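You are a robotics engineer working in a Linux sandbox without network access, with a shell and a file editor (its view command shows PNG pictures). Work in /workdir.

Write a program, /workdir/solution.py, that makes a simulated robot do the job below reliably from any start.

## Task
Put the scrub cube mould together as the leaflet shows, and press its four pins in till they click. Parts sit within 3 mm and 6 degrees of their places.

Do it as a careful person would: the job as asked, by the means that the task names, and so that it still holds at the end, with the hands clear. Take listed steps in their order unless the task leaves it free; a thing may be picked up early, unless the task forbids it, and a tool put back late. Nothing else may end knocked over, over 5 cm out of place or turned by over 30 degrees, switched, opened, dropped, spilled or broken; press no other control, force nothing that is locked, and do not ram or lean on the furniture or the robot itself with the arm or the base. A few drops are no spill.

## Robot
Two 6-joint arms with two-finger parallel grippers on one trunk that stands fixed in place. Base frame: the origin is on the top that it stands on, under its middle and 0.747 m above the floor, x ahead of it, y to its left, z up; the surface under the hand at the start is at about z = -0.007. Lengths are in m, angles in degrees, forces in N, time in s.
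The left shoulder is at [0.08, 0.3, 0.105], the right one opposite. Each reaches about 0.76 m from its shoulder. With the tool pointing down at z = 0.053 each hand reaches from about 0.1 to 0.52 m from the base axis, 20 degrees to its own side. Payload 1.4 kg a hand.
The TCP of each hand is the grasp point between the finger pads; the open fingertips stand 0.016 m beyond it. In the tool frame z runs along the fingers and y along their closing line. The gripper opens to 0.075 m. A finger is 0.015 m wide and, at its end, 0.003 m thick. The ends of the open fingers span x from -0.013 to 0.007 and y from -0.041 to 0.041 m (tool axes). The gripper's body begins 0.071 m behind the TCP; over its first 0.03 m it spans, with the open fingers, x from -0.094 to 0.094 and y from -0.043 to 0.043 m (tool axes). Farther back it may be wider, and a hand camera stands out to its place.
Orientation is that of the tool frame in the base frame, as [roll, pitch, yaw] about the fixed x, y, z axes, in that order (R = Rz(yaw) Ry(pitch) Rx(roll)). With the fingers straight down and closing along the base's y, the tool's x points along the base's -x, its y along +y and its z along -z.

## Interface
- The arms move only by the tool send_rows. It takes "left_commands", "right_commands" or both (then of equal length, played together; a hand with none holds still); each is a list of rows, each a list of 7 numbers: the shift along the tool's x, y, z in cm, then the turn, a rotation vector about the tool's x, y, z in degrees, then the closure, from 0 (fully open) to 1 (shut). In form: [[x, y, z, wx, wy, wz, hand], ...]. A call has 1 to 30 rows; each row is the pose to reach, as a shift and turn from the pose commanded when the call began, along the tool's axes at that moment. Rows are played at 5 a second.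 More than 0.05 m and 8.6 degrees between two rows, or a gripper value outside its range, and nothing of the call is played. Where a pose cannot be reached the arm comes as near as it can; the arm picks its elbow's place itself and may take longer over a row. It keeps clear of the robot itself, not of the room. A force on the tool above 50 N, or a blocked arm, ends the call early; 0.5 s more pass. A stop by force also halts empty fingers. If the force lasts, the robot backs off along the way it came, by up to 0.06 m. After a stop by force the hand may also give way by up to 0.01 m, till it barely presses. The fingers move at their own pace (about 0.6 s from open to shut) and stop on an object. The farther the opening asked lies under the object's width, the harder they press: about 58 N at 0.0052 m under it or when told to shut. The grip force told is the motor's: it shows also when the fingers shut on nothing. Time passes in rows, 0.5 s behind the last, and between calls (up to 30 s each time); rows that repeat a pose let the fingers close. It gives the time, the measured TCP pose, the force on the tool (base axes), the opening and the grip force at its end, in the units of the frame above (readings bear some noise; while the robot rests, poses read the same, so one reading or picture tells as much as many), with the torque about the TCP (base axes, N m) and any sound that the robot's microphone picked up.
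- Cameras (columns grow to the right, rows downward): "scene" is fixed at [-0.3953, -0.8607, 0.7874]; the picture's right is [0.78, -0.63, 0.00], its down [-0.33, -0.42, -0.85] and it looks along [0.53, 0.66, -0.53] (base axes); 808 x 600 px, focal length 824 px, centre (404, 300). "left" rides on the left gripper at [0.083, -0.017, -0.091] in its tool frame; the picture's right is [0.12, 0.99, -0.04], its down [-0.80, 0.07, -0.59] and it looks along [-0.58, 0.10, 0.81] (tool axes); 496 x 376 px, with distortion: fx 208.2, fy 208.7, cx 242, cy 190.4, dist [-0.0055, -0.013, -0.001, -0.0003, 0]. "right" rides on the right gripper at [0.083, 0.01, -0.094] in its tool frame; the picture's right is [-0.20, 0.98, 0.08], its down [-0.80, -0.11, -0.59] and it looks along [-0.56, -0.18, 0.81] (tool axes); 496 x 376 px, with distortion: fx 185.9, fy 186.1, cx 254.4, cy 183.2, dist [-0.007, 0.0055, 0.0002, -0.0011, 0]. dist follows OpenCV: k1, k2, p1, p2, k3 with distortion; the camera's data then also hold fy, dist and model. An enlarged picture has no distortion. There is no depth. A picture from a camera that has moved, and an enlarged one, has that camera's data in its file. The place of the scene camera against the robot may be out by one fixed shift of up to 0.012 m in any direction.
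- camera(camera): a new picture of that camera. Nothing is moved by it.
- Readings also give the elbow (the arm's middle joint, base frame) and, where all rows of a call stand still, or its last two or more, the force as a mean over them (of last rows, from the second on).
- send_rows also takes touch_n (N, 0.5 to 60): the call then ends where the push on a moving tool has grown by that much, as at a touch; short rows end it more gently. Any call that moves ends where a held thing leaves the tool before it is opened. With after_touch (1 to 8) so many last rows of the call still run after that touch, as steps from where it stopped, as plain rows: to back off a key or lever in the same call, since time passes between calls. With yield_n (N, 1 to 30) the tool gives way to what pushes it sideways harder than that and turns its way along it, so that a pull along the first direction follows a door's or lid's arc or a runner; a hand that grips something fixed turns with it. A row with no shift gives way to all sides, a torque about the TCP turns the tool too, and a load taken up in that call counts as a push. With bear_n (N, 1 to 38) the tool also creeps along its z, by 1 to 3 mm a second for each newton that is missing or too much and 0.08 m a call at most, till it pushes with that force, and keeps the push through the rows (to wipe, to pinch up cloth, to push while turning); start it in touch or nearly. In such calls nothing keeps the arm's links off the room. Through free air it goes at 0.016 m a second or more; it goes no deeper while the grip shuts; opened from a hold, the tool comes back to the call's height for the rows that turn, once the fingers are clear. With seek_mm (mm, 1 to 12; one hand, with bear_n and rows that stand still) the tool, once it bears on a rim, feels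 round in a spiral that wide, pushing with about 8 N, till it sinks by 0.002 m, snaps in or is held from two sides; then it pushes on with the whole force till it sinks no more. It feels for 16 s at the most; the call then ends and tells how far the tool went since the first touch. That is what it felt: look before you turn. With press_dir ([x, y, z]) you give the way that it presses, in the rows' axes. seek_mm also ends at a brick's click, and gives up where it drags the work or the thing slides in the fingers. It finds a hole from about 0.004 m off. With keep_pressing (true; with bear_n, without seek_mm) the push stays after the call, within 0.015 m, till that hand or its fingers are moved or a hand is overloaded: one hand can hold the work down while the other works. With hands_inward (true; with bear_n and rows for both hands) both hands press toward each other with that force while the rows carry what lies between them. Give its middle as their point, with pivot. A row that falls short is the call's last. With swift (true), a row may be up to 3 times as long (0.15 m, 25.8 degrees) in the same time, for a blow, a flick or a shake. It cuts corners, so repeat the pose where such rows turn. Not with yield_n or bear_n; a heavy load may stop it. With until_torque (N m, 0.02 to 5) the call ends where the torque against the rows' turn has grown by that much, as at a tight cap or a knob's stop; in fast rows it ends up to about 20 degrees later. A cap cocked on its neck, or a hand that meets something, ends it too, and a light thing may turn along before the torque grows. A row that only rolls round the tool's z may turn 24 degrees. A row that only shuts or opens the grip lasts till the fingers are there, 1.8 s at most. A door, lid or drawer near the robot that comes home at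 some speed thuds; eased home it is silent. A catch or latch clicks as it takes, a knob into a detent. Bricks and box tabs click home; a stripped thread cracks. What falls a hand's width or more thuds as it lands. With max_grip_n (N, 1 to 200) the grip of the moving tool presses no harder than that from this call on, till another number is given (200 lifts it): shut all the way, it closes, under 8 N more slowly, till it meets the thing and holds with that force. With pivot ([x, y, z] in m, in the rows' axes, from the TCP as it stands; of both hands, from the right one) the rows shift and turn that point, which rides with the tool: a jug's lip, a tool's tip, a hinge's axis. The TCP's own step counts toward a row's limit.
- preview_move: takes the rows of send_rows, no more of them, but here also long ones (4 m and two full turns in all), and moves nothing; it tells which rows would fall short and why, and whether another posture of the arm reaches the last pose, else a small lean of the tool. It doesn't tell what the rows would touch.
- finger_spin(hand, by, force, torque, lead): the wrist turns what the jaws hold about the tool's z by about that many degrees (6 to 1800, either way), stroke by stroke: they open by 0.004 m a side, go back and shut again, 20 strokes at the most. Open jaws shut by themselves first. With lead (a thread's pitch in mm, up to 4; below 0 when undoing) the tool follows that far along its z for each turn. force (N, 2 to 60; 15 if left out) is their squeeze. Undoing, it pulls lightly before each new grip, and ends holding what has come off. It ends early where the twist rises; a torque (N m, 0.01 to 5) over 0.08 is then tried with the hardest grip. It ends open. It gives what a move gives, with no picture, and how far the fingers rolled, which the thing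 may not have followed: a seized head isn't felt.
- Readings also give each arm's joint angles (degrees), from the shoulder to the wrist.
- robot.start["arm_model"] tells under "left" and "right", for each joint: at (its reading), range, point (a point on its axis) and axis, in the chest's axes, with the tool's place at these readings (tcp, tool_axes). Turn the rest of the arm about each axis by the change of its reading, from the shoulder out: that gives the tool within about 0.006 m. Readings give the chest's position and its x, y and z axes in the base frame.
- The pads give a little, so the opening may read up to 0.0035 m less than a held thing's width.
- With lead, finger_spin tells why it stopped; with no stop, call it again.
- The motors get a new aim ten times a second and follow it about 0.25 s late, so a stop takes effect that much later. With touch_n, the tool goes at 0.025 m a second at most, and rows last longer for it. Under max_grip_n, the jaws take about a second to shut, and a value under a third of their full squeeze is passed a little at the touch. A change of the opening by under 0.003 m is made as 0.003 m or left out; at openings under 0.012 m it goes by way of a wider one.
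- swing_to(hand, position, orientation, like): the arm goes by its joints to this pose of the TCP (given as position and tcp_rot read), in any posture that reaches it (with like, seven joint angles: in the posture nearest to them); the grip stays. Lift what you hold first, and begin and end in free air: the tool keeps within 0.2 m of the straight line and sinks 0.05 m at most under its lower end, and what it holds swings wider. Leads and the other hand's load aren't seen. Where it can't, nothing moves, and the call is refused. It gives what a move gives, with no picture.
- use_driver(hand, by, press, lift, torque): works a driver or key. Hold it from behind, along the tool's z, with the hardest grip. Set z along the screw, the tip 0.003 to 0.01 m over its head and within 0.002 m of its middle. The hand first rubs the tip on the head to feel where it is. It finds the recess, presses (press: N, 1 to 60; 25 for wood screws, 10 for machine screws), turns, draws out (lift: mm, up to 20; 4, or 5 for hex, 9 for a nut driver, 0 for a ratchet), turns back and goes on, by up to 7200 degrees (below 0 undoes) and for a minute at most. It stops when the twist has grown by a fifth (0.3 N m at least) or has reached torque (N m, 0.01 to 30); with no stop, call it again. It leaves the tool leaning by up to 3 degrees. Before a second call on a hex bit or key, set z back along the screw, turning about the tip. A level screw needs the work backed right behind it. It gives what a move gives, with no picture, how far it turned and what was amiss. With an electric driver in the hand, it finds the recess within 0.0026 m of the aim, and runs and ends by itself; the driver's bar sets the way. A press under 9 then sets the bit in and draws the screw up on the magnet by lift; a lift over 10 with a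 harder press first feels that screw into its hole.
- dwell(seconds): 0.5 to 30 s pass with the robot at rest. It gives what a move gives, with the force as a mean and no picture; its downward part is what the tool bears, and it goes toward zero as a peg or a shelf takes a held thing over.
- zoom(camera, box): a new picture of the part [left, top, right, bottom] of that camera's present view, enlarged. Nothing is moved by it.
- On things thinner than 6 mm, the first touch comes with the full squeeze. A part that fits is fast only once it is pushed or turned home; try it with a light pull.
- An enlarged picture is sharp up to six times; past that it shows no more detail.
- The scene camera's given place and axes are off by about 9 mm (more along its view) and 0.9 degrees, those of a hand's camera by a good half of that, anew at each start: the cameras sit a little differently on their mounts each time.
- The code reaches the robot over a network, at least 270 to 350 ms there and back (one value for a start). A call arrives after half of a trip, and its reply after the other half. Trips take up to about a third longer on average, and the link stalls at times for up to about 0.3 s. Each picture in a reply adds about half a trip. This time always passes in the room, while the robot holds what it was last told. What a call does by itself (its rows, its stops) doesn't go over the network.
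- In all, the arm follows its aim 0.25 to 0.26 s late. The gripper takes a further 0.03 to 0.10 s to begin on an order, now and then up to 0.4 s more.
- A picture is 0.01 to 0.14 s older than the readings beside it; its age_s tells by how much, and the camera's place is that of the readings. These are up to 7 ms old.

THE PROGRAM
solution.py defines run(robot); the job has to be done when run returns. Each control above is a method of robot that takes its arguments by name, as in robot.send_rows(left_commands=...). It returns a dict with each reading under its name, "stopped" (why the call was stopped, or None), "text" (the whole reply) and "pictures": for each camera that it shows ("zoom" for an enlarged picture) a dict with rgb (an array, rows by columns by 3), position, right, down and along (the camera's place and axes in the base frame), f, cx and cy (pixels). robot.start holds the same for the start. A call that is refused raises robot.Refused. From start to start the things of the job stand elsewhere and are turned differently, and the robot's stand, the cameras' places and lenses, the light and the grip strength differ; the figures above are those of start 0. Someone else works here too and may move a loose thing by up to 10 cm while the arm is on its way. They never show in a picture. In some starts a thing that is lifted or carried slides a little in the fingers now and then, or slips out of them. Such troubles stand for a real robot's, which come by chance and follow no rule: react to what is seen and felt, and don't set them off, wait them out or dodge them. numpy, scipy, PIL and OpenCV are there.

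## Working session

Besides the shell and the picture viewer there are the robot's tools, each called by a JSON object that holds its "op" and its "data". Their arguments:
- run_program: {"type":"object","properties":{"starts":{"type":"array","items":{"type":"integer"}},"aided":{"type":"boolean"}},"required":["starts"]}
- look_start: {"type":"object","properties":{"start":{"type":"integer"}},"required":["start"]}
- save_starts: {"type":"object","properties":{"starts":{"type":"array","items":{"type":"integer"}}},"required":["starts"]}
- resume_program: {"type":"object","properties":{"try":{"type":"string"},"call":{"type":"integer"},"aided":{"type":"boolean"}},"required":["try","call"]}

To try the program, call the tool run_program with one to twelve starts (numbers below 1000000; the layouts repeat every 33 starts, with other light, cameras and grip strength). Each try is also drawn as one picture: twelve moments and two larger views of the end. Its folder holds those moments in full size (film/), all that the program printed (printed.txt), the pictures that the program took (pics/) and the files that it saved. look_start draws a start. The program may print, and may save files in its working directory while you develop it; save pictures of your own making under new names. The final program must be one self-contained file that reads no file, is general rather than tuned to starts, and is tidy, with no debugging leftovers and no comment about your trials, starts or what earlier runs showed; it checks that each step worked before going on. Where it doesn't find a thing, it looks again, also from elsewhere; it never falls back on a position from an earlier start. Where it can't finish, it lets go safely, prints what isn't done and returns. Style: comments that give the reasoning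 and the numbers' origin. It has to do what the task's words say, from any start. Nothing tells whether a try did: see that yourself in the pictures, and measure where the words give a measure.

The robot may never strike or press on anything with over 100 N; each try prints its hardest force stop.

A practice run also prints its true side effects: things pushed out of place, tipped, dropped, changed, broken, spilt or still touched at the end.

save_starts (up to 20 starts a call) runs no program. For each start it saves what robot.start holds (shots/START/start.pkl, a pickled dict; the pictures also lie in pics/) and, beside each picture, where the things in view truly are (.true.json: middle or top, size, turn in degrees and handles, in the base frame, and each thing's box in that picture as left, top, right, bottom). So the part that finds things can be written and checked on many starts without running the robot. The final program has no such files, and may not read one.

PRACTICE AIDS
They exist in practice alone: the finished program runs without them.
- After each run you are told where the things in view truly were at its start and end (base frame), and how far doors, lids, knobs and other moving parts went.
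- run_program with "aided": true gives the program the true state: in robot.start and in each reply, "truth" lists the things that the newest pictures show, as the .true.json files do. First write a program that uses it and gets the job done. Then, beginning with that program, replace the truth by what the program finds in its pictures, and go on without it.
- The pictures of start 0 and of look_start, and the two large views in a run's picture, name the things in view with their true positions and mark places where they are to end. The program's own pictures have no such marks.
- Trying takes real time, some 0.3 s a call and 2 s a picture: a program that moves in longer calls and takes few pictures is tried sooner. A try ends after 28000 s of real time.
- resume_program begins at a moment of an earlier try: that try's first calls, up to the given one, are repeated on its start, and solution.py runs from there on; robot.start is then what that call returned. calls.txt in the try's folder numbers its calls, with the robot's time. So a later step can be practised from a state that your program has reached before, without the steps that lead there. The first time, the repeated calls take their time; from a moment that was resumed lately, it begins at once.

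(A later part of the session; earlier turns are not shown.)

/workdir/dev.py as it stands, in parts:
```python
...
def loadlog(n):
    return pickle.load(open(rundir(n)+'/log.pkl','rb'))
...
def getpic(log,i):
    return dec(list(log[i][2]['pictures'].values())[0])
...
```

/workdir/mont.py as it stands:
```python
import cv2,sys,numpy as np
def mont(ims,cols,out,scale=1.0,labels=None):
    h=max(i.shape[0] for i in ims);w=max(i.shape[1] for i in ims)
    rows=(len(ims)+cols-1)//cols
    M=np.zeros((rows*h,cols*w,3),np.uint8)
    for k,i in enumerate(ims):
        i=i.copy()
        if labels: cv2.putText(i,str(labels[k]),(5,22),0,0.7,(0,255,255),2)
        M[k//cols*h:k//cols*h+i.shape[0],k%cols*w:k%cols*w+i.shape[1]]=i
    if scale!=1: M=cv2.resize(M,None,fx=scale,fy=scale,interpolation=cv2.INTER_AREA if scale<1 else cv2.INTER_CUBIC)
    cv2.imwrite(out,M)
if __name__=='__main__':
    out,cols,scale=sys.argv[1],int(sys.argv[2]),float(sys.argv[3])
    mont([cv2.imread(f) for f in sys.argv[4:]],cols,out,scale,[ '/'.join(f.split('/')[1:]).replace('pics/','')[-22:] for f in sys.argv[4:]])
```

```bash
cd /workdir && cat src/c_vision.py src/z_log.py dev.py exp/arm0.py exp/c2.py
```

```text
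# ---------------------------------------------------------------- pictures

def colour_strength(rgb, colour):
    """Grows with the light on a face of this colour, and is nil on other colours."""
    r, g, b = rgb[..., 0], rgb[..., 1], rgb[..., 2]
    if colour == "white":
        strength = (r + g + b) / 3 - 0.7 * (rgb.max(-1) - rgb.min(-1))
    elif colour == "black":
        strength = 255 - rgb.max(-1)
    elif colour == "purple":
        strength = np.minimum(b - g, 4 * (r - g))
    elif colour == "green":
        strength = g - np.maximum(r, b)
    elif colour == "blue":
        strength = np.minimum(b - r, 4 * np.minimum(g - r, b - g))
    elif colour == "yellow":
        strength = np.minimum(r, g) - b
    else:
        strength = r - g - np.abs(g - b)
    return np.maximum(strength, 0)


class Picture:
    def __init__(self, data, gains=(1, 1, 1)):
        self.rgb = data["rgb"].astype(np.float32) * np.float32(gains)
        self.size = np.array(self.rgb.shape[1::-1])
        self.f, self.centre = data["f"], np.array([data["cx"], data["cy"]]) - 0.5
        axes = np.c_[data["right"], data["down"], data["along"]]
        self.told = frame(Rotation.from_matrix(axes).as_matrix(), data["position"])
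        self.pose = self.told
        self.hidden = np.zeros(self.rgb.shape[:2], np.uint8)
        self.maps = {}

    def strength(self, colour, blur=0.6):
        if (colour, blur) not in self.maps:
            self.maps[colour, blur] = colour_strength(cv2.GaussianBlur(self.rgb, (0, 0), blur), colour)
        return self.maps[colour, blur]

    def pixels(self, in_camera):
        return in_camera[..., :2] / np.maximum(in_camera[..., 2:], 0.005) * self.f + self.centre

    def project(self, points):
        return self.pixels(apply(inv(self.pose), points))

    def ray(self, uv):
        return unit(self.pose[:3, :3] @ np.r_[(np.asarray(uv) - self.centre) / self.f, 1.0])

    def shows(self, uv, margin=3):
        inside = np.all((uv > margin) & (uv < self.size - 1 - margin), -1)
        at = np.clip(uv, 0, self.size - 1).round().astype(int)
        return inside & (self.hidden[at[..., 1], at[..., 0]] == 0)


def sample(image, uv):
    flat = np.float32(uv).reshape(-1, uv.shape[-2], 2)
    values = cv2.remap(image, flat, None, cv2.INTER_LINEAR, borderMode=cv2.BORDER_REPLICATE)
    return values.reshape(uv.shape[:-1] + image.shape[2:])


def blocked(eye, points, boxes):
    """Which sight lines from the eye to the points pass through one of the boxes."""
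    rays = points - eye
    rays = np.where(np.abs(rays) < 1e-9, 1e-9, rays)[:, None]
    a, b = (boxes[:, 0] + 0.2 * MM - eye) / rays, (boxes[:, 1] - 0.2 * MM - eye) / rays
    enter, leave = np.minimum(a, b).max(2), np.maximum(a, b).min(2)
    return np.any((enter < leave) & (enter < 1) & (leave > 0), 1)


class Outline:
    """The edge points of a shape that a picture should show, with the way in which its colour falls off at each."""

    def __init__(self, picture, shape, pose, scale, others=()):
        # pose and the poses in others are in the camera's frame
        self.picture, self.colour = picture, shape.colour
        points = shape.points * scale
        eye = inv(pose)[:3, 3]
        sight = eye - points
        front1, front2 = (shape.n1 * sight).sum(1) > 0, (shape.n2 * sight).sum(1) > 0
        # Light comes from above: of two visible faces the one that looks more upward is the brighter.
        up = (picture.pose @ pose)[2, :3]
        brighter = (shape.n1 - shape.n2) @ up
        convex = (shape.into1 * shape.n2).sum(1) < 0
        use = np.where(front1 & front2, np.abs(brighter) > 0.5, (front1 | front2) & convex)
        first = np.where(front1 & front2, brighter > 0, front1)
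        in_camera = apply(pose, points)
        use &= (in_camera[:, 2] > 0.03) & picture.shows(picture.pixels(in_camera))
        index = np.flatnonzero(use)
        index = index[~blocked(eye, points[index], shape.boxes * scale)]
        for other, other_pose in others:
            back = inv(other_pose)
            # Plates are taken a little thick, as an edge right beside one can't be told from the plate's own.
            boxes = other.boxes * scale + (0 if other is BASE else np.array([[-MM], [MM]]))
            index = index[~blocked(back[:3, 3], apply(back, in_camera[index]), boxes)]
        self.points = shape.points[index]
        in_camera = in_camera[index]
        self.uv = picture.pixels(in_camera)
        along = picture.pixels(in_camera + MM * shape.along[index] @ pose[:3, :3].T) - self.uv
        into = np.where(first[:, None], shape.into1, shape.into2)[index]
        into = picture.pixels(in_camera + MM * into @ pose[:3, :3].T) - self.uv
        normals = along[:, ::-1] * (1, -1) / (np.linalg.norm(along, axis=1, keepdims=True) + 1e-9)
        self.normals = normals * np.where((normals * into).sum(1) > 0, -1, 1)[:, None]

    def match(self, reach):
        """Look up to reach pixels across each edge for the place where the colour falls off most."""
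        self.found = np.zeros(len(self.uv), bool)
        self.target = np.zeros(len(self.uv))
        if len(self.uv) < 5:
            return self
        step = 0.5 if reach <= 6 else 1.0
        offsets = np.arange(-reach - 2 * step, reach + 2.1 * step, step)
        image = self.picture.strength(self.colour, 0.6 if reach <= 6 else 1.2)
        profile = sample(image, self.uv[:, None] + offsets[:, None] * self.normals[:, None])
        fall = (profile[:, :-2] - profile[:, 2:]) / (2 * step)
        middle, offsets = fall[:, 1:-1], offsets[2:-2]
        peaks = np.where((middle >= fall[:, :-2]) & (middle >= fall[:, 2:]), middle, 0)
        best = (peaks * np.exp(-0.7 * (offsets / reach) ** 2)).argmax(1)
        rows = np.arange(len(best))
        a, b, c = fall[rows, best], peaks[rows, best], fall[rows, best + 2]
        shift = offsets[best] + step * np.clip(0.5 * (c - a) / np.maximum(2 * b - a - c, 1e-6), -0.5, 0.5)
        self.found = b > max(2.5, 0.12 * np.percentile(b, 85))
        self.target = (self.uv * self.normals).sum(1) + shift
        return self

    def misses(self, pose, scale):
        """Pixels by which the matched edges are missed with the shape at this pose."""
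        uv = self.picture.pixels(apply(pose, self.points * scale))
        return ((uv * self.normals).sum(1) - self.target)[self.found]

    def best_turn(self, reach, rolls=(0,)):
        """The turn of the camera that lays the outline best on the picture's edges, by trying shifts up to reach pixels."""
        picture = self.picture
        image = picture.strength(self.colour, 2.0)
        gradient = np.dstack([cv2.Sobel(image, cv2.CV_32F, 1, 0), cv2.Sobel(image, cv2.CV_32F, 0, 1)]) / 8
        gradient /= np.linalg.norm(gradient, axis=2, keepdims=True) + 4
        gradient[picture.hidden > 0] = 0
        gradient[[0, -1]] = gradient[:, [0, -1]] = 0
        every = max(1, len(self.uv) // 200)
        rays = np.c_[(self.uv - picture.centre) / picture.f, np.ones(len(self.uv))][::every]
        steps = np.arange(-reach, reach + 0.1, 2.0) / picture.f
        turns = np.stack(np.meshgrid(steps, steps, np.radians(rolls)), -1).reshape(-1, 3)
        matrices = Rotation.from_rotvec(turns).as_matrix()
        scores = np.concatenate([
            -(sample(gradient, picture.pixels(rays @ part.transpose(0, 2, 1))) * self.normals[::every]).sum(2).mean(1)
            for part in np.array_split(matrices, 1 + len(matrices) // 2000)])
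        return frame(matrices[scores.argmax()]), scores.max()


def solve(misses, x, information, spread, rounds=4):
    """Robust Gauss-Newton fit of x to pixel misses, with a prior of mean 0; gives x and its information matrix."""
    x = np.array(x, float)
    for _ in range(rounds):
        r = misses(x)
        J = np.stack([(misses(x + d) - r) / 1e-6 for d in 1e-6 * np.eye(len(x))], 1)
        weights = 1 / (1 + (r / spread) ** 2) ** 2 / EDGE_NOISE ** 2
        total = (J.T * weights) @ J + information
        x -= np.linalg.solve(total, (J.T * weights) @ r + information @ x)
    return x, total


# Pixels. Neighbouring points of an edge err alike, so each counts for less than its own scatter of 0.3 would say.
EDGE_NOISE = 1.2


import pickle as _pickle, time as _time
class _Logged:
    def __init__(self, robot):
        self._r = robot; self.start = robot.start; self.Refused = robot.Refused
        self.log = [('start', {}, self._strip(robot.start))]
        self.notes = []
    def _strip(self, r):
        o = dict(r)
        o['pictures'] = {k: {a: (b if a != 'rgb' else cv2.imencode('.jpg', b[:, :, ::-1], [cv2.IMWRITE_JPEG_QUALITY, 93, cv2.IMWRITE_JPEG_SAMPLING_FACTOR, cv2.IMWRITE_JPEG_SAMPLING_FACTOR_444])[1].tobytes()) for a, b in v.items()} for k, v in r.get('pictures', {}).items()}
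        return o
    def __getattr__(self, name):
        f = getattr(self._r, name)
        def g(**kw):
            try:
                r = f(**kw)
            except Exception as e:
                self.log.append((name, kw, {'refused': str(e)})); raise
            self.log.append((name, kw, self._strip(r)))
            return r
        return g
_run = run
_L = None
def dbg(*a):
    print('[%d]' % (len(_L.log) - 1), *a)
def keep(name, **kw):
    import copy
    _L.notes.append((len(_L.log) - 1, name, copy.deepcopy(kw)))
def run(robot):
    global _L
    np.set_printoptions(precision=2, suppress=True, linewidth=200)
    L = _L = _Logged(robot); t0 = _time.time(); c0 = _time.process_time()
    try:
        _run(L)
    finally:
        _pickle.dump((L.log, L.notes), open('log.pkl', 'wb'))
        print('wall %.0f cpu %.0f calls %d' % (_time.time() - t0, _time.process_time() - c0, len(L.log)))
        print(' ' * 3000)
import sys,json,pickle,glob,cv2,numpy as np
sys.path.insert(0,'src')
from mont import mont
np.set_printoptions(precision=4,suppress=True,linewidth=200)
def loadpic(path):
    d=json.load(open(path+'.json')); d={k:(np.array(v) if isinstance(v,list) else v) for k,v in d.items()}
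    d['rgb']=cv2.imread(path+'.png')[:,:,::-1].copy(); return d
def rundir(n):
    return glob.glob('runs/%03d_*'%int(n))[0] if str(n).isdigit() else n
def loadlog(n):
    return pickle.load(open(rundir(n)+'/log.pkl','rb'))
def dec(p):
    p=dict(p); p['rgb']=cv2.imdecode(np.frombuffer(p['rgb'],np.uint8),1)[:,:,::-1].copy(); return p
def getpic(log,i):
    return dec(list(log[i][2]['pictures'].values())[0])
def loadsrc(*names):
    import types
    m=types.ModuleType('sol'); m.dbg=lambda *a:print(*a); m.keep=lambda *a,**k:None
    for f in names or sorted(glob.glob('src/[a-y]_*.py')):
        exec(compile(open(f).read(),f,'exec'),m.__dict__)
    return m
def drawol(im,o,k=1):
    for uv,f in zip(o.uv,getattr(o,'found',np.ones(len(o.uv),bool))):
        cv2.circle(im,tuple(np.int32(((uv+0.5)*k-0.5)*16)),10,(0,255,0) if f else (0,0,255),-1,cv2.LINE_AA,4)
def bgr(p,k=1):
    return cv2.resize(np.clip(p.rgb,0,255).astype(np.uint8)[:,:,::-1],None,fx=k,fy=k,interpolation=cv2.INTER_CUBIC)

class Arm0:
    def __init__(s,robot,h):
        s.r=robot; s.h=h; s.c=Chain(robot.start,h); s.take(robot.start); s.cmd=s.T.copy(); s.g=0
    def take(s,r):
        s.last=r; s.T=frame(Rotation.from_euler('xyz',r[s.h+'_tcp_rot'],degrees=True).as_matrix(),r[s.h+'_position'])
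        s.q=np.radians(np.array(r[s.h+'_joint angles'])[JOINTS]); s.F=np.array(r[s.h+'_force']); return r
    def swing(s,T):
        e=Rotation.from_matrix(T[:3,:3]).as_euler('xyz',degrees=True)
        s.take(s.r.swing_to(hand=s.h,position=list(T[:3,3]),orientation=list(e))); s.cmd=T.copy()
    def rows(s,Ts,**kw):
        rows=[]
        for T in Ts:
            D=inv(s.cmd)@T; rows.append([*(D[:3,3]*100),*np.degrees(rotvec(D[:3,:3])),s.g])
        r=s.take(s.r.send_rows(**{s.h+'_commands':rows},**kw)); s.cmd=Ts[-1].copy()
        keep('cmd',h=s.h,T=s.cmd)
        if r['stopped'] or 'reach' in r['text']: dbg(r['stopped'],[l for l in r['text'].split('\n') if not l.startswith(('left_','right_','chest','time'))])
        return r
    def line(s,T,step=0.04,ang=8,hold=0,**kw):
        d=T[:3,3]-s.cmd[:3,3]; w=rotvec(T[:3,:3]@s.cmd[:3,:3].T)
        n=max(1,math.ceil(max(np.linalg.norm(d)/step,np.degrees(np.linalg.norm(w))/ang)))
        return s.rows([frame(rot(w*k/n)@s.cmd[:3,:3],s.cmd[:3,3]+d*k/n) for k in range(1,n+1)]+[T]*hold,**kw)
    def err(s,T=None):
        T=s.cmd if T is None else T
        return np.r_[(s.T[:3,3]-T[:3,3])*1000,np.degrees(rotvec(s.T[:3,:3]@T[:3,:3].T))]
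    def qerr(s,T=None):
        T=s.cmd if T is None else T
        return np.degrees(s.c.ik(s.T,s.q)-s.c.ik(T,s.q))
    def pic(s,box=(0,0,496,376)): return s.r.zoom(camera=s.h,box=list(box))
    def ok(s,T):
        q=s.c.ik(T,s.c.q0)
        return q is not None and np.all(q>s.c.range[:,0]+.03) and np.all(q<s.c.range[:,1]-.03)
import sys; sys.path.insert(0,'.')
from dev import *
from scipy.optimize import least_squares
S=loadsrc(); globals().update({k:v for k,v in S.__dict__.items() if k[0]!='_'})
np.set_printoptions(precision=2)
out=pickle.load(open('exp/c1.pkl','rb'))
U=np.r_[[1000]*3,[57.3]*3]
def grav(c,q):
    T,P,A=c.fk(q)
    ms=[(1,(P[1]+P[2])/2,1.2),(2,(P[2]+P[3])/2,0.9),(3,P[4],0.45),(4,P[5],0.35),(5,apply(T,[-.044,0,-.08]),0.6)]
    t=np.zeros(6)
    for j,p,m in ms:
        for i in range(j+1): t[i]+=np.cross(p-P[i],[0,0,-9.81*m])@A[i]
    return t
if __name__=='__main__':
 for run,o in out.items():
  for h in['left','right']:
    c=Chain(o['start'],h); rec=[a for a in o['rec'] if a['h']==h and a['q']>0.88]
    for a in rec:
        a['qj']=c.ik(a['T'],np.radians(np.array(a['r'][h+'_joint angles'])[JOINTS])); a['tau']=grav(c,a['qj']); a['M']=inv(a['T'])@a['told']
        a['dq']=c.ik(a['cmd'],a['qj'])-a['qj']
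    def res(x,mask,raw=False):
        x=x*mask; R=[]
        Tb=o['Tb']@motion([x[0],x[1],x[2],0,0,x[3]])
        for a in rec:
            T=c.fk(a['qj']+x[4:10]+x[10:16]*a['tau']+x[23:29]*np.tanh(a['dq']/0.0005)+x[29:35]*(a['qj']-c.q0))[0]@a['M']@motion(x[16:22])
            pose=a['pose'].copy(); pose[:3,3]*=1+x[22]
            e=twist(inv(pose)@inv(T)@Tb)
            if raw:
                Tm=Tb@inv(pose)@inv(a['M']); Tp=T@inv(a['M']); R.append(np.r_[Tm[:3,3]-Tp[:3,3],rotvec(Tm[:3,:3]@Tp[:3,:3].T)]*U)
            else: R.append(e*U/[.3,.3,.3,.15,.15,.15])
        return np.array(R) if raw else np.r_[np.ravel(R),x[:4]/[.001,.001,.001,.01],x[4:22]/0.05,x[22]/.003,x[23:]/.02]
    print(run,h)
    for name,off in [('offs',list(range(10,16))+list(range(23,35))),('+grav',list(range(23,35))),('+back',list(range(29,35))),('+gain',[])]:
        mask=np.ones(35);mask[off]=0
        r=least_squares(res,np.zeros(35),args=(mask,),max_nfev=8); x=r.x
        print('  ',name,'rms',res(x,mask,True).std(0),end='\n' if name not in('+back','+gain') else '')
        if name=='+back': print(' off',x[4:10]*57.3,'k',x[10:16]*57.3,'cam',x[16:22]*U,'s %.4f'%x[22],'bl',x[23:29]*57.3)
        if name=='+gain': print(x[29:]*100)
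```

View /workdir/start0/pics/000_scene.png

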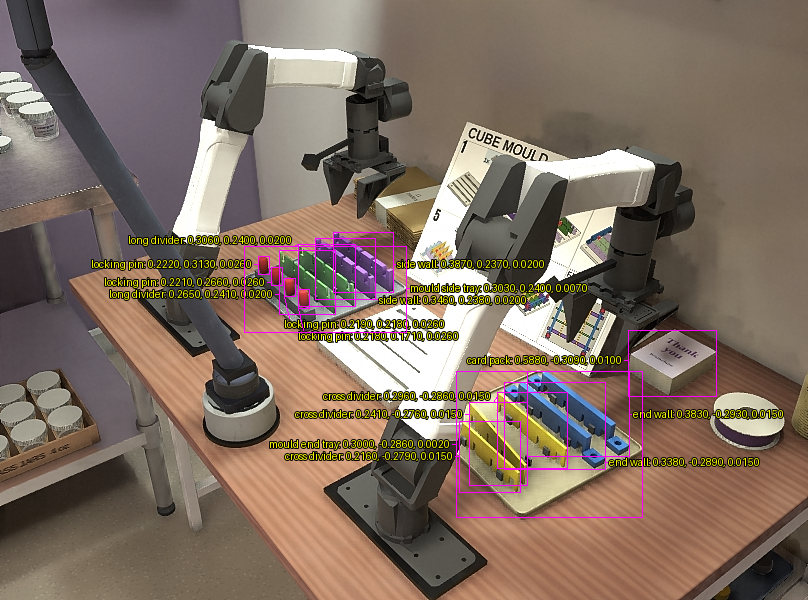

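```bash
cd /workdir && cat tab.py mont.py exp/c1.py exp/e2.py && ls shots/0 shots/0/pics v && python3 -c "
import pickle
s=pickle.load(open('shots/0/start.pkl','rb'))
for k,v in s.items():
    if k not in('pictures','text'): print(k,v)
print({k:{a:b for a,b in v.items() if a!='rgb'} for k,v in s['pictures'].items()})
"; cat shots/0/pics/*scene*.true.json | head -c 2500
```

```text
import json,sys,pickle
def things(s):
    T={}
    for c in ['scene','left','right']:
        for t in json.load(open(f'shots/{s}/pics/000_{c}.true.json'))['things']:
            T[(t['name'],tuple(t.get('centre',t.get('top',[]))))]=t
    return [T[k] for k in sorted(T)]
if __name__=='__main__':
  for s in map(int,sys.argv[1:]):
    d=pickle.load(open(f'shots/{s}/start.pkl','rb'))
    print('---',s,d['pictures']['scene']['position'],d['pictures']['scene']['f'])
    for t in things(s):
        print('  ',t['name'],t['centre'],t['size'],t['yaw'],t['tilt'],t['foot_top_z'],{k:v for k,v in t.items() if k not in('name','centre','size','yaw','tilt','foot_top_z','box')} or '')
import cv2,sys,numpy as np
def mont(ims,cols,out,scale=1.0,labels=None):
    h=max(i.shape[0] for i in ims);w=max(i.shape[1] for i in ims)
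    rows=(len(ims)+cols-1)//cols
    M=np.zeros((rows*h,cols*w,3),np.uint8)
    for k,i in enumerate(ims):
        i=i.copy()
        if labels: cv2.putText(i,str(labels[k]),(5,22),0,0.7,(0,255,255),2)
        M[k//cols*h:k//cols*h+i.shape[0],k%cols*w:k%cols*w+i.shape[1]]=i
    if scale!=1: M=cv2.resize(M,None,fx=scale,fy=scale,interpolation=cv2.INTER_AREA if scale<1 else cv2.INTER_CUBIC)
    cv2.imwrite(out,M)
if __name__=='__main__':
    out,cols,scale=sys.argv[1],int(sys.argv[2]),float(sys.argv[3])
    mont([cv2.imread(f) for f in sys.argv[4:]],cols,out,scale,[ '/'.join(f.split('/')[1:]).replace('pics/','')[-22:] for f in sys.argv[4:]])
import sys; sys.path.insert(0,'.')
from dev import *
S=loadsrc(); globals().update({k:v for k,v in S.__dict__.items() if k[0]!='_'})
out={}
for run in ['006_start12','006_start0','006_start19']:
    log,notes=loadlog('runs/'+run)
    tb=[t for l in log for t in l[2].get('truth',[]) if t['name']=='mould base'][0]
    sw=[t for l in log for t in l[2].get('truth',[]) if t['name']=='side wall'][0]
    s=(tb['size'][0]+tb['size'][1]+sw['size'][0])/(0.2168+0.2108+0.1968); Tb=frame(rz(tb['yaw']),np.array(tb['centre'])+[0,0,0.009*s]); print(run,tb,s)
    rec=[];ims=[]
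    for i,l in enumerate(log):
        if l[0]!='zoom': continue
        h=l[1]['camera']; p=Picture(getpic(log,i)); r=log[i-1][2]
        dark=cv2.morphologyEx(np.uint8(cv2.GaussianBlur(p.rgb,(0,0),1).max(2)<0.42*np.percentile(p.rgb,97)),cv2.MORPH_OPEN,np.ones((9,9)))
        dark[:130]=0;dark[:,:50]=0;dark[:,440:]=0
        T=frame(Rotation.from_euler('xyz',r[h+'_tcp_rot'],degrees=True).as_matrix(),r[h+'_position']); w=r[h+'_gripper_width']/2
        for sg in(-1,1):
            P=np.array([(x,sg*(w+y),z) for x,y,z in [(.01,-.006,.024),(.01,.009,.024),(.015,-.006,-.07),(.015,.04,-.06),(-.06,-.06,-.07),(-.06,.04,-.07)]])
            cv2.fillConvexPoly(p.hidden,cv2.convexHull(np.int32(p.project(apply(T,P)))),1)
        pose=inv(p.pose)@Tb
        D,sc=Outline(p,BASE,pose,s).best_turn(24,np.arange(-4.5,5,1.5)); pose=D@pose
        for reach in (12,8,5,3,2):
            o=Outline(p,BASE,pose,s).match(reach)
            x,I=solve(lambda x:o.misses(pose@motion(x),s),np.zeros(6),np.diag(1/np.r_[[.02]*3,[.1]*3]**2),reach/2.5)
            m=o.misses(pose@motion(x),s); pose=pose@motion(x)
        Tc=Tb@inv(pose); q=(np.abs(m)<1).sum()/len(o.uv)
        rec.append(dict(i=i,h=h,Tc=Tc,told=p.told,T=T,r=r,q=q,I=I,pose=pose,cmd=[n[2]['T'] for n in notes if n[0]==i-2][0]))
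        if len(rec)%10==1:
            print(i,h,len(o.uv),'%.2f %.2f %.2f'%(sc,q,np.median(np.abs(m))),(Tc[:3,3]-p.told[:3,3])*1000,np.degrees(rotvec(Tc[:3,:3]@p.told[:3,:3].T)))
            im=bgr(p,1.3);drawol(im,o,1.3);ims.append(im)
    print(np.round([a['q'] for a in rec],2))
    out[run]=dict(rec=rec,Tb=Tb,s=s,start=log[0][2])
mont(ims,3,'v/m.png')
pickle.dump(out,open('exp/c1.pkl','wb'))

def run(robot):
    L,R=Arm0(robot,'left'),Arm0(robot,'right')
    ty=[t for t in robot.start['truth'] if t['name']=='mould side tray'][0]['centre'][1]
    B=np.array([0.295,ty-0.25,0.013])
    park={'left':frame(down(-120),(0.2,0.55,0.15)),'right':frame(down(120),(0.2,-0.55,0.15))}
    L.swing(park['left']); R.swing(park['right'])
    robot.camera(camera='scene')
    rng=np.random.default_rng(1)
    for a,sg in((L,1),(R,-1)):
        a.swing(frame(down(sg*150),(0.27,sg*0.12,0.13)))
        n=0
        while n<30:
            yaw=sg*rng.uniform(40,240); Rm=rot(np.r_[rng.normal(0,0.25,2),0]*(n>=14))@down(yaw)
            p=np.r_[B[:2]+rng.uniform(-.09,.09,2),rng.uniform(0.06,0.16)]
            T=frame(Rm,p); cam=apply(T,[0.08,0,-0.09]); v=Rm@[-0.3,0,0.95]; hit=cam+v*(B[2]-cam[2])/v[2]
            if not a.ok(T) or np.linalg.norm(hit-B)>0.07 or apply(T,[-0.09,0,-0.08])[0]>0.44 or apply(T,[-0.044,0,-0.17])[0]>0.41 or Rm[2,2]>-0.75: continue
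            if not all(a.ok(frame(rot(rotvec(Rm@a.cmd[:3,:3].T)*t)@a.cmd[:3,:3],a.cmd[:3,3]*(1-t)+p*t)) for t in np.linspace(0,1,8)): continue
            a.g=[0,1,1][n%3]
            a.line(T,hold=2); e=a.qerr(); a.take(robot.dwell(seconds=1.0)); dbg(a.h,e,a.qerr(),a.err(),a.F); a.pic(); n+=1
        a.line(frame(down(sg*150),(0.27,sg*0.12,0.13)))
        a.swing(park[a.h])
shots/0:
pics
start.pkl

shots/0/pics:
000_left.json
000_left.png
000_left.true.json
000_right.json
000_right.png
000_right.true.json
000_scene.json
000_scene.png
000_scene.true.json

v:
m.png
m2.png
stopped None
time_s 0.0
left_position [0.3973, 0.2961, 0.1128]
left_tcp_rot [-179.5, -1.2, 179.9]
left_force [1.0, 0.5, 0.4]
left_wrist_torque [-0.02, -0.02, 0.01]
left_gripper_width 0.0751
left_grip_force 0.0
left_joint angles [0.4, 25.6, 0.0, 76.2, 79.4, 89.5, 0.3]
left_elbow [0.1939, 0.299, 0.343]
right_position [0.3984, -0.2964, 0.1184]
right_tcp_rot [179.7, -1.8, 179.9]
right_force [0.1, 0.6, 0.5]
right_wrist_torque [0.01, -0.03, 0.01]
right_gripper_width 0.0751
right_grip_force 0.1
right_joint angles [0.4, 26.6, 0.0, 73.5, 81.7, 89.7, 0.5]
right_elbow [0.198, -0.2988, 0.3411]
chest position [-0.0001, 0.0001, 0.1049]
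chest axes [[1.0, 0.0, 0.0], [0.0, 1.0, 0.0], [0.0, 0.0, 1.0]]
arm_model {'left': {'at': [0.4, 25.57, 0.0, 76.19, 79.39, 89.53, 0.34], 'range': [[-148.0, 173.0], [-88.0, 118.0], [0.0, 0.0], [2.0, 175.0], [-88.0, 88.0], [2.0, 178.0], [-118.0, 118.0]], 'point': [[0.06, 0.3, -0.0409], [0.08, 0.2998, 0.0], [0.08, 0.2998, 0.0], [0.194, 0.299, 0.2382], [0.446, 0.2973, 0.247], [0.484, 0.2971, 0.1722], [0.4438, 0.2971, 0.1377]], 'axis': [[0.0, 0.0, -1.0], [0.0069, 1.0, 0.0], [0.0, 0.0, 0.0], [0.0069, 1.0, 0.0], [0.0069, 1.0, 0.0], [0.9998, -0.0069, -0.0202], [0.0202, 0.0081, 0.9998]], 'slides': [False, False, False, False, False, False, False], 'tcp': [0.3972, 0.296, 0.0076], 'tool_axes': [[-0.9998, 0.0009, 0.0202], [0.0008, 1.0, -0.0081], [-0.0202, -0.0081, -0.9998]]}, 'right': {'at': [0.38, 26.61, 0.0, 73.48, 81.71, 89.67, 0.5], 'range': [[-148.0, 173.0], [-88.0, 118.0], [0.0, 0.0], [2.0, 175.0], [-88.0, 88.0], [2.0, 178.0], [-118.0, 118.0]], 'point': [[0.06, -0.3, -0.0409], [0.08, -0.2998, 0.0], [0.08, -0.2998, 0.0], [0.1983, -0.2991, 0.2361], [0.45, -0.2974, 0.2522], [0.4871, -0.2972, 0.177], [0.4466, -0.2972, 0.143]], 'axis': [[0.0, 0.0, 1.0], [-0.0067, 1.0, 0.0], [0.0, 0.0, 0.0], [-0.0067, 1.0, 0.0], [-0.0067, 1.0, 0.0], [-0.9995, -0.0067, 0.0314], [-0.0314, 0.0055, -0.9995]], 'slides': [False, False, False, False, False, False, False], 'tcp': [0.3985, -0.2964, 0.0134], 'tool_axes': [[-0.9995, 0.002, 0.0315], [0.0022, 1.0, 0.0055], [-0.0314, 0.0055, -0.9995]]}}
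{'scene': {'position': array([-0.3953, -0.8607,  0.7874]), 'right': array([ 0.7787, -0.6273,  0.    ]), 'down': array([-0.3344, -0.4151, -0.8461]), 'along': array([ 0.5308,  0.6589, -0.533 ]), 'f': 824.2, 'cx': 404.0, 'cy': 300.0, 'age_s': 0.045}, 'right': {'position': array([ 0.3189, -0.2861,  0.2164]), 'right': array([ 0.1976,  0.9768, -0.0821]), 'down': array([ 0.8186, -0.1185,  0.562 ]), 'along': array([ 0.5392, -0.1784, -0.823 ]), 'f': 185.9, 'cx': 254.4, 'cy': 183.2, 'fy': 186.1, 'dist': array([-0.007 ,  0.0055,  0.0002, -0.0011,  0.    ]), 'model': 'radial', 'age_s': 0.032}, 'left': {'position': array([0.3153, 0.2794, 0.2054]), 'right': array([-0.1155,  0.9928,  0.0316]), 'down': array([0.8159, 0.0767, 0.5731]), 'along': array([ 0.5665,  0.0921, -0.8189]), 'f': 208.2, 'cx': 242.0, 'cy': 190.4, 'fy': 208.7, 'dist': array([-0.0055, -0.013 , -0.001 , -0.0003,  0.    ]), 'model': 'radial', 'age_s': 0.03}}
{"time_s": 0.0, "things": [{"name": "side wall", "centre": [0.346, 0.238, 0.02], "size": [0.185, 0.009, 0.043], "yaw": -92.0, "tilt": 0, "foot_top_z": [-0.002, 0.042], "box": [315, 238, 375, 299]}, {"name": "side wall", "centre": [0.387, 0.237, 0.02], "size": [0.185, 0.009, 0.043], "yaw": 88.0, "tilt": 0, "foot_top_z": [-0.002, 0.042], "box": [333, 232, 393, 292]}, {"name": "long divider", "centre": [0.265, 0.241, 0.02], "size": [0.185, 0.004, 0.043], "yaw": -92.0, "tilt": 0, "foot_top_z": [-0.002, 0.042], "box": [279, 250, 335, 314]}, {"name": "long divider", "centre": [0.306, 0.24, 0.02], "size": [0.185, 0.004, 0.043], "yaw": -92.0, "tilt": 0, "foot_top_z": [-0.002, 0.042], "box": [298, 244, 355, 306]}, {"name": "end wall", "centre": [0.338, -0.289, 0.015], "size": [0.191, 0.019, 0.034], "yaw": 85.0, "tilt": 0, "foot_top_z": [-0.002, 0.032], "box": [504, 382, 605,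 469]}, {"name": "end wall", "centre": [0.383, -0.293, 0.015], "size": [0.191, 0.019, 0.034], "yaw": 85.0, "tilt": 0, "foot_top_z": [-0.002, 0.032], "box": [527, 371, 629, 456]}, {"name": "cross divider", "centre": [0.216, -0.279, 0.015], "size": [0.142, 0.004, 0.034], "yaw": 85.0, "tilt": 0, "foot_top_z": [-0.002, 0.032], "box": [459, 421, 520, 492]}, {"name": "cross divider", "centre": [0.241, -0.276, 0.015], "size": [0.142, 0.004, 0.034], "yaw": 78.0, "tilt": 0, "foot_top_z": [-0.002, 0.032], "box": [469, 402, 527, 485]}, {"name": "cross divider", "centre": [0.296, -0.286, 0.015], "size": [0.142, 0.004, 0.034], "yaw": 85.0, "tilt": 0, "foot_top_z": [-0.002, 0.032], "box": [497, 392, 567, 468]}, {"name": "locking pin", "centre": [0.222, 0.313, 0.026], "size": [0.017, 0.017, 0.048], "yaw": -92.0, "tilt": 0, "foot_top_z": [0.002, 0.05], "box": [258, 256, 269, 274]}, {"name": "locking pin", "centre": [0.221, 0.266, 0.026], "size": [0.017, 0.017, 0.048], "yaw": -55.0, "tilt": 0, "foot_top_z": [0.002, 0.05], "box": [271, 267, 282, 285]}, {"name": "locking pin", "centre": [0.219, 0.218, 0.026], "size": [0.017, 0.017, 0.048], "yaw": 107.0, "tilt": 0, "foot_top_z": [0.002, 0.05], "box": [284, 278, 295, 296]}, {"name": "locking pin", "centre": [0.218, 0.171, 0.026], "size": [0.017, 0.017, 0.048], "yaw": -92.0, "tilt": 0, "foot_top_z": [0.002, 0.05], "box": [298, 289, 309, 308]}, {"name": "mould end tray", "centre": [0.3, -0.286, 0.002], "size": [0.217, 0.222, 0.018], "yaw": -95.0, "tilt": 0, "foot_top_z": [-0.007, 0.011], "box": [456, 371, 642, 517]}, {"name": "mould side tray", "centre": [0.303, 0.24,
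```

```bash
cd /workdir && python3 -c "
from dev import *
import glob
ims=[cv2.imread(glob.glob(f'shots/{s}/pics/*scene.png')[0]) for s in range(1,13)]
mont(ims,4,'v/m1.png',0.6,[str(s) for s in range(1,13)])
log,_=loadlog('runs/006_start12')
ims=[getpic(log,i)['rgb'][:,:,::-1].copy() for i in range(1,len(log)) if log[i][0]=='zoom']
print(len(ims))
mont(ims[::5][:12],4,'v/m2.png',1.0)
"
```

```text
60
```

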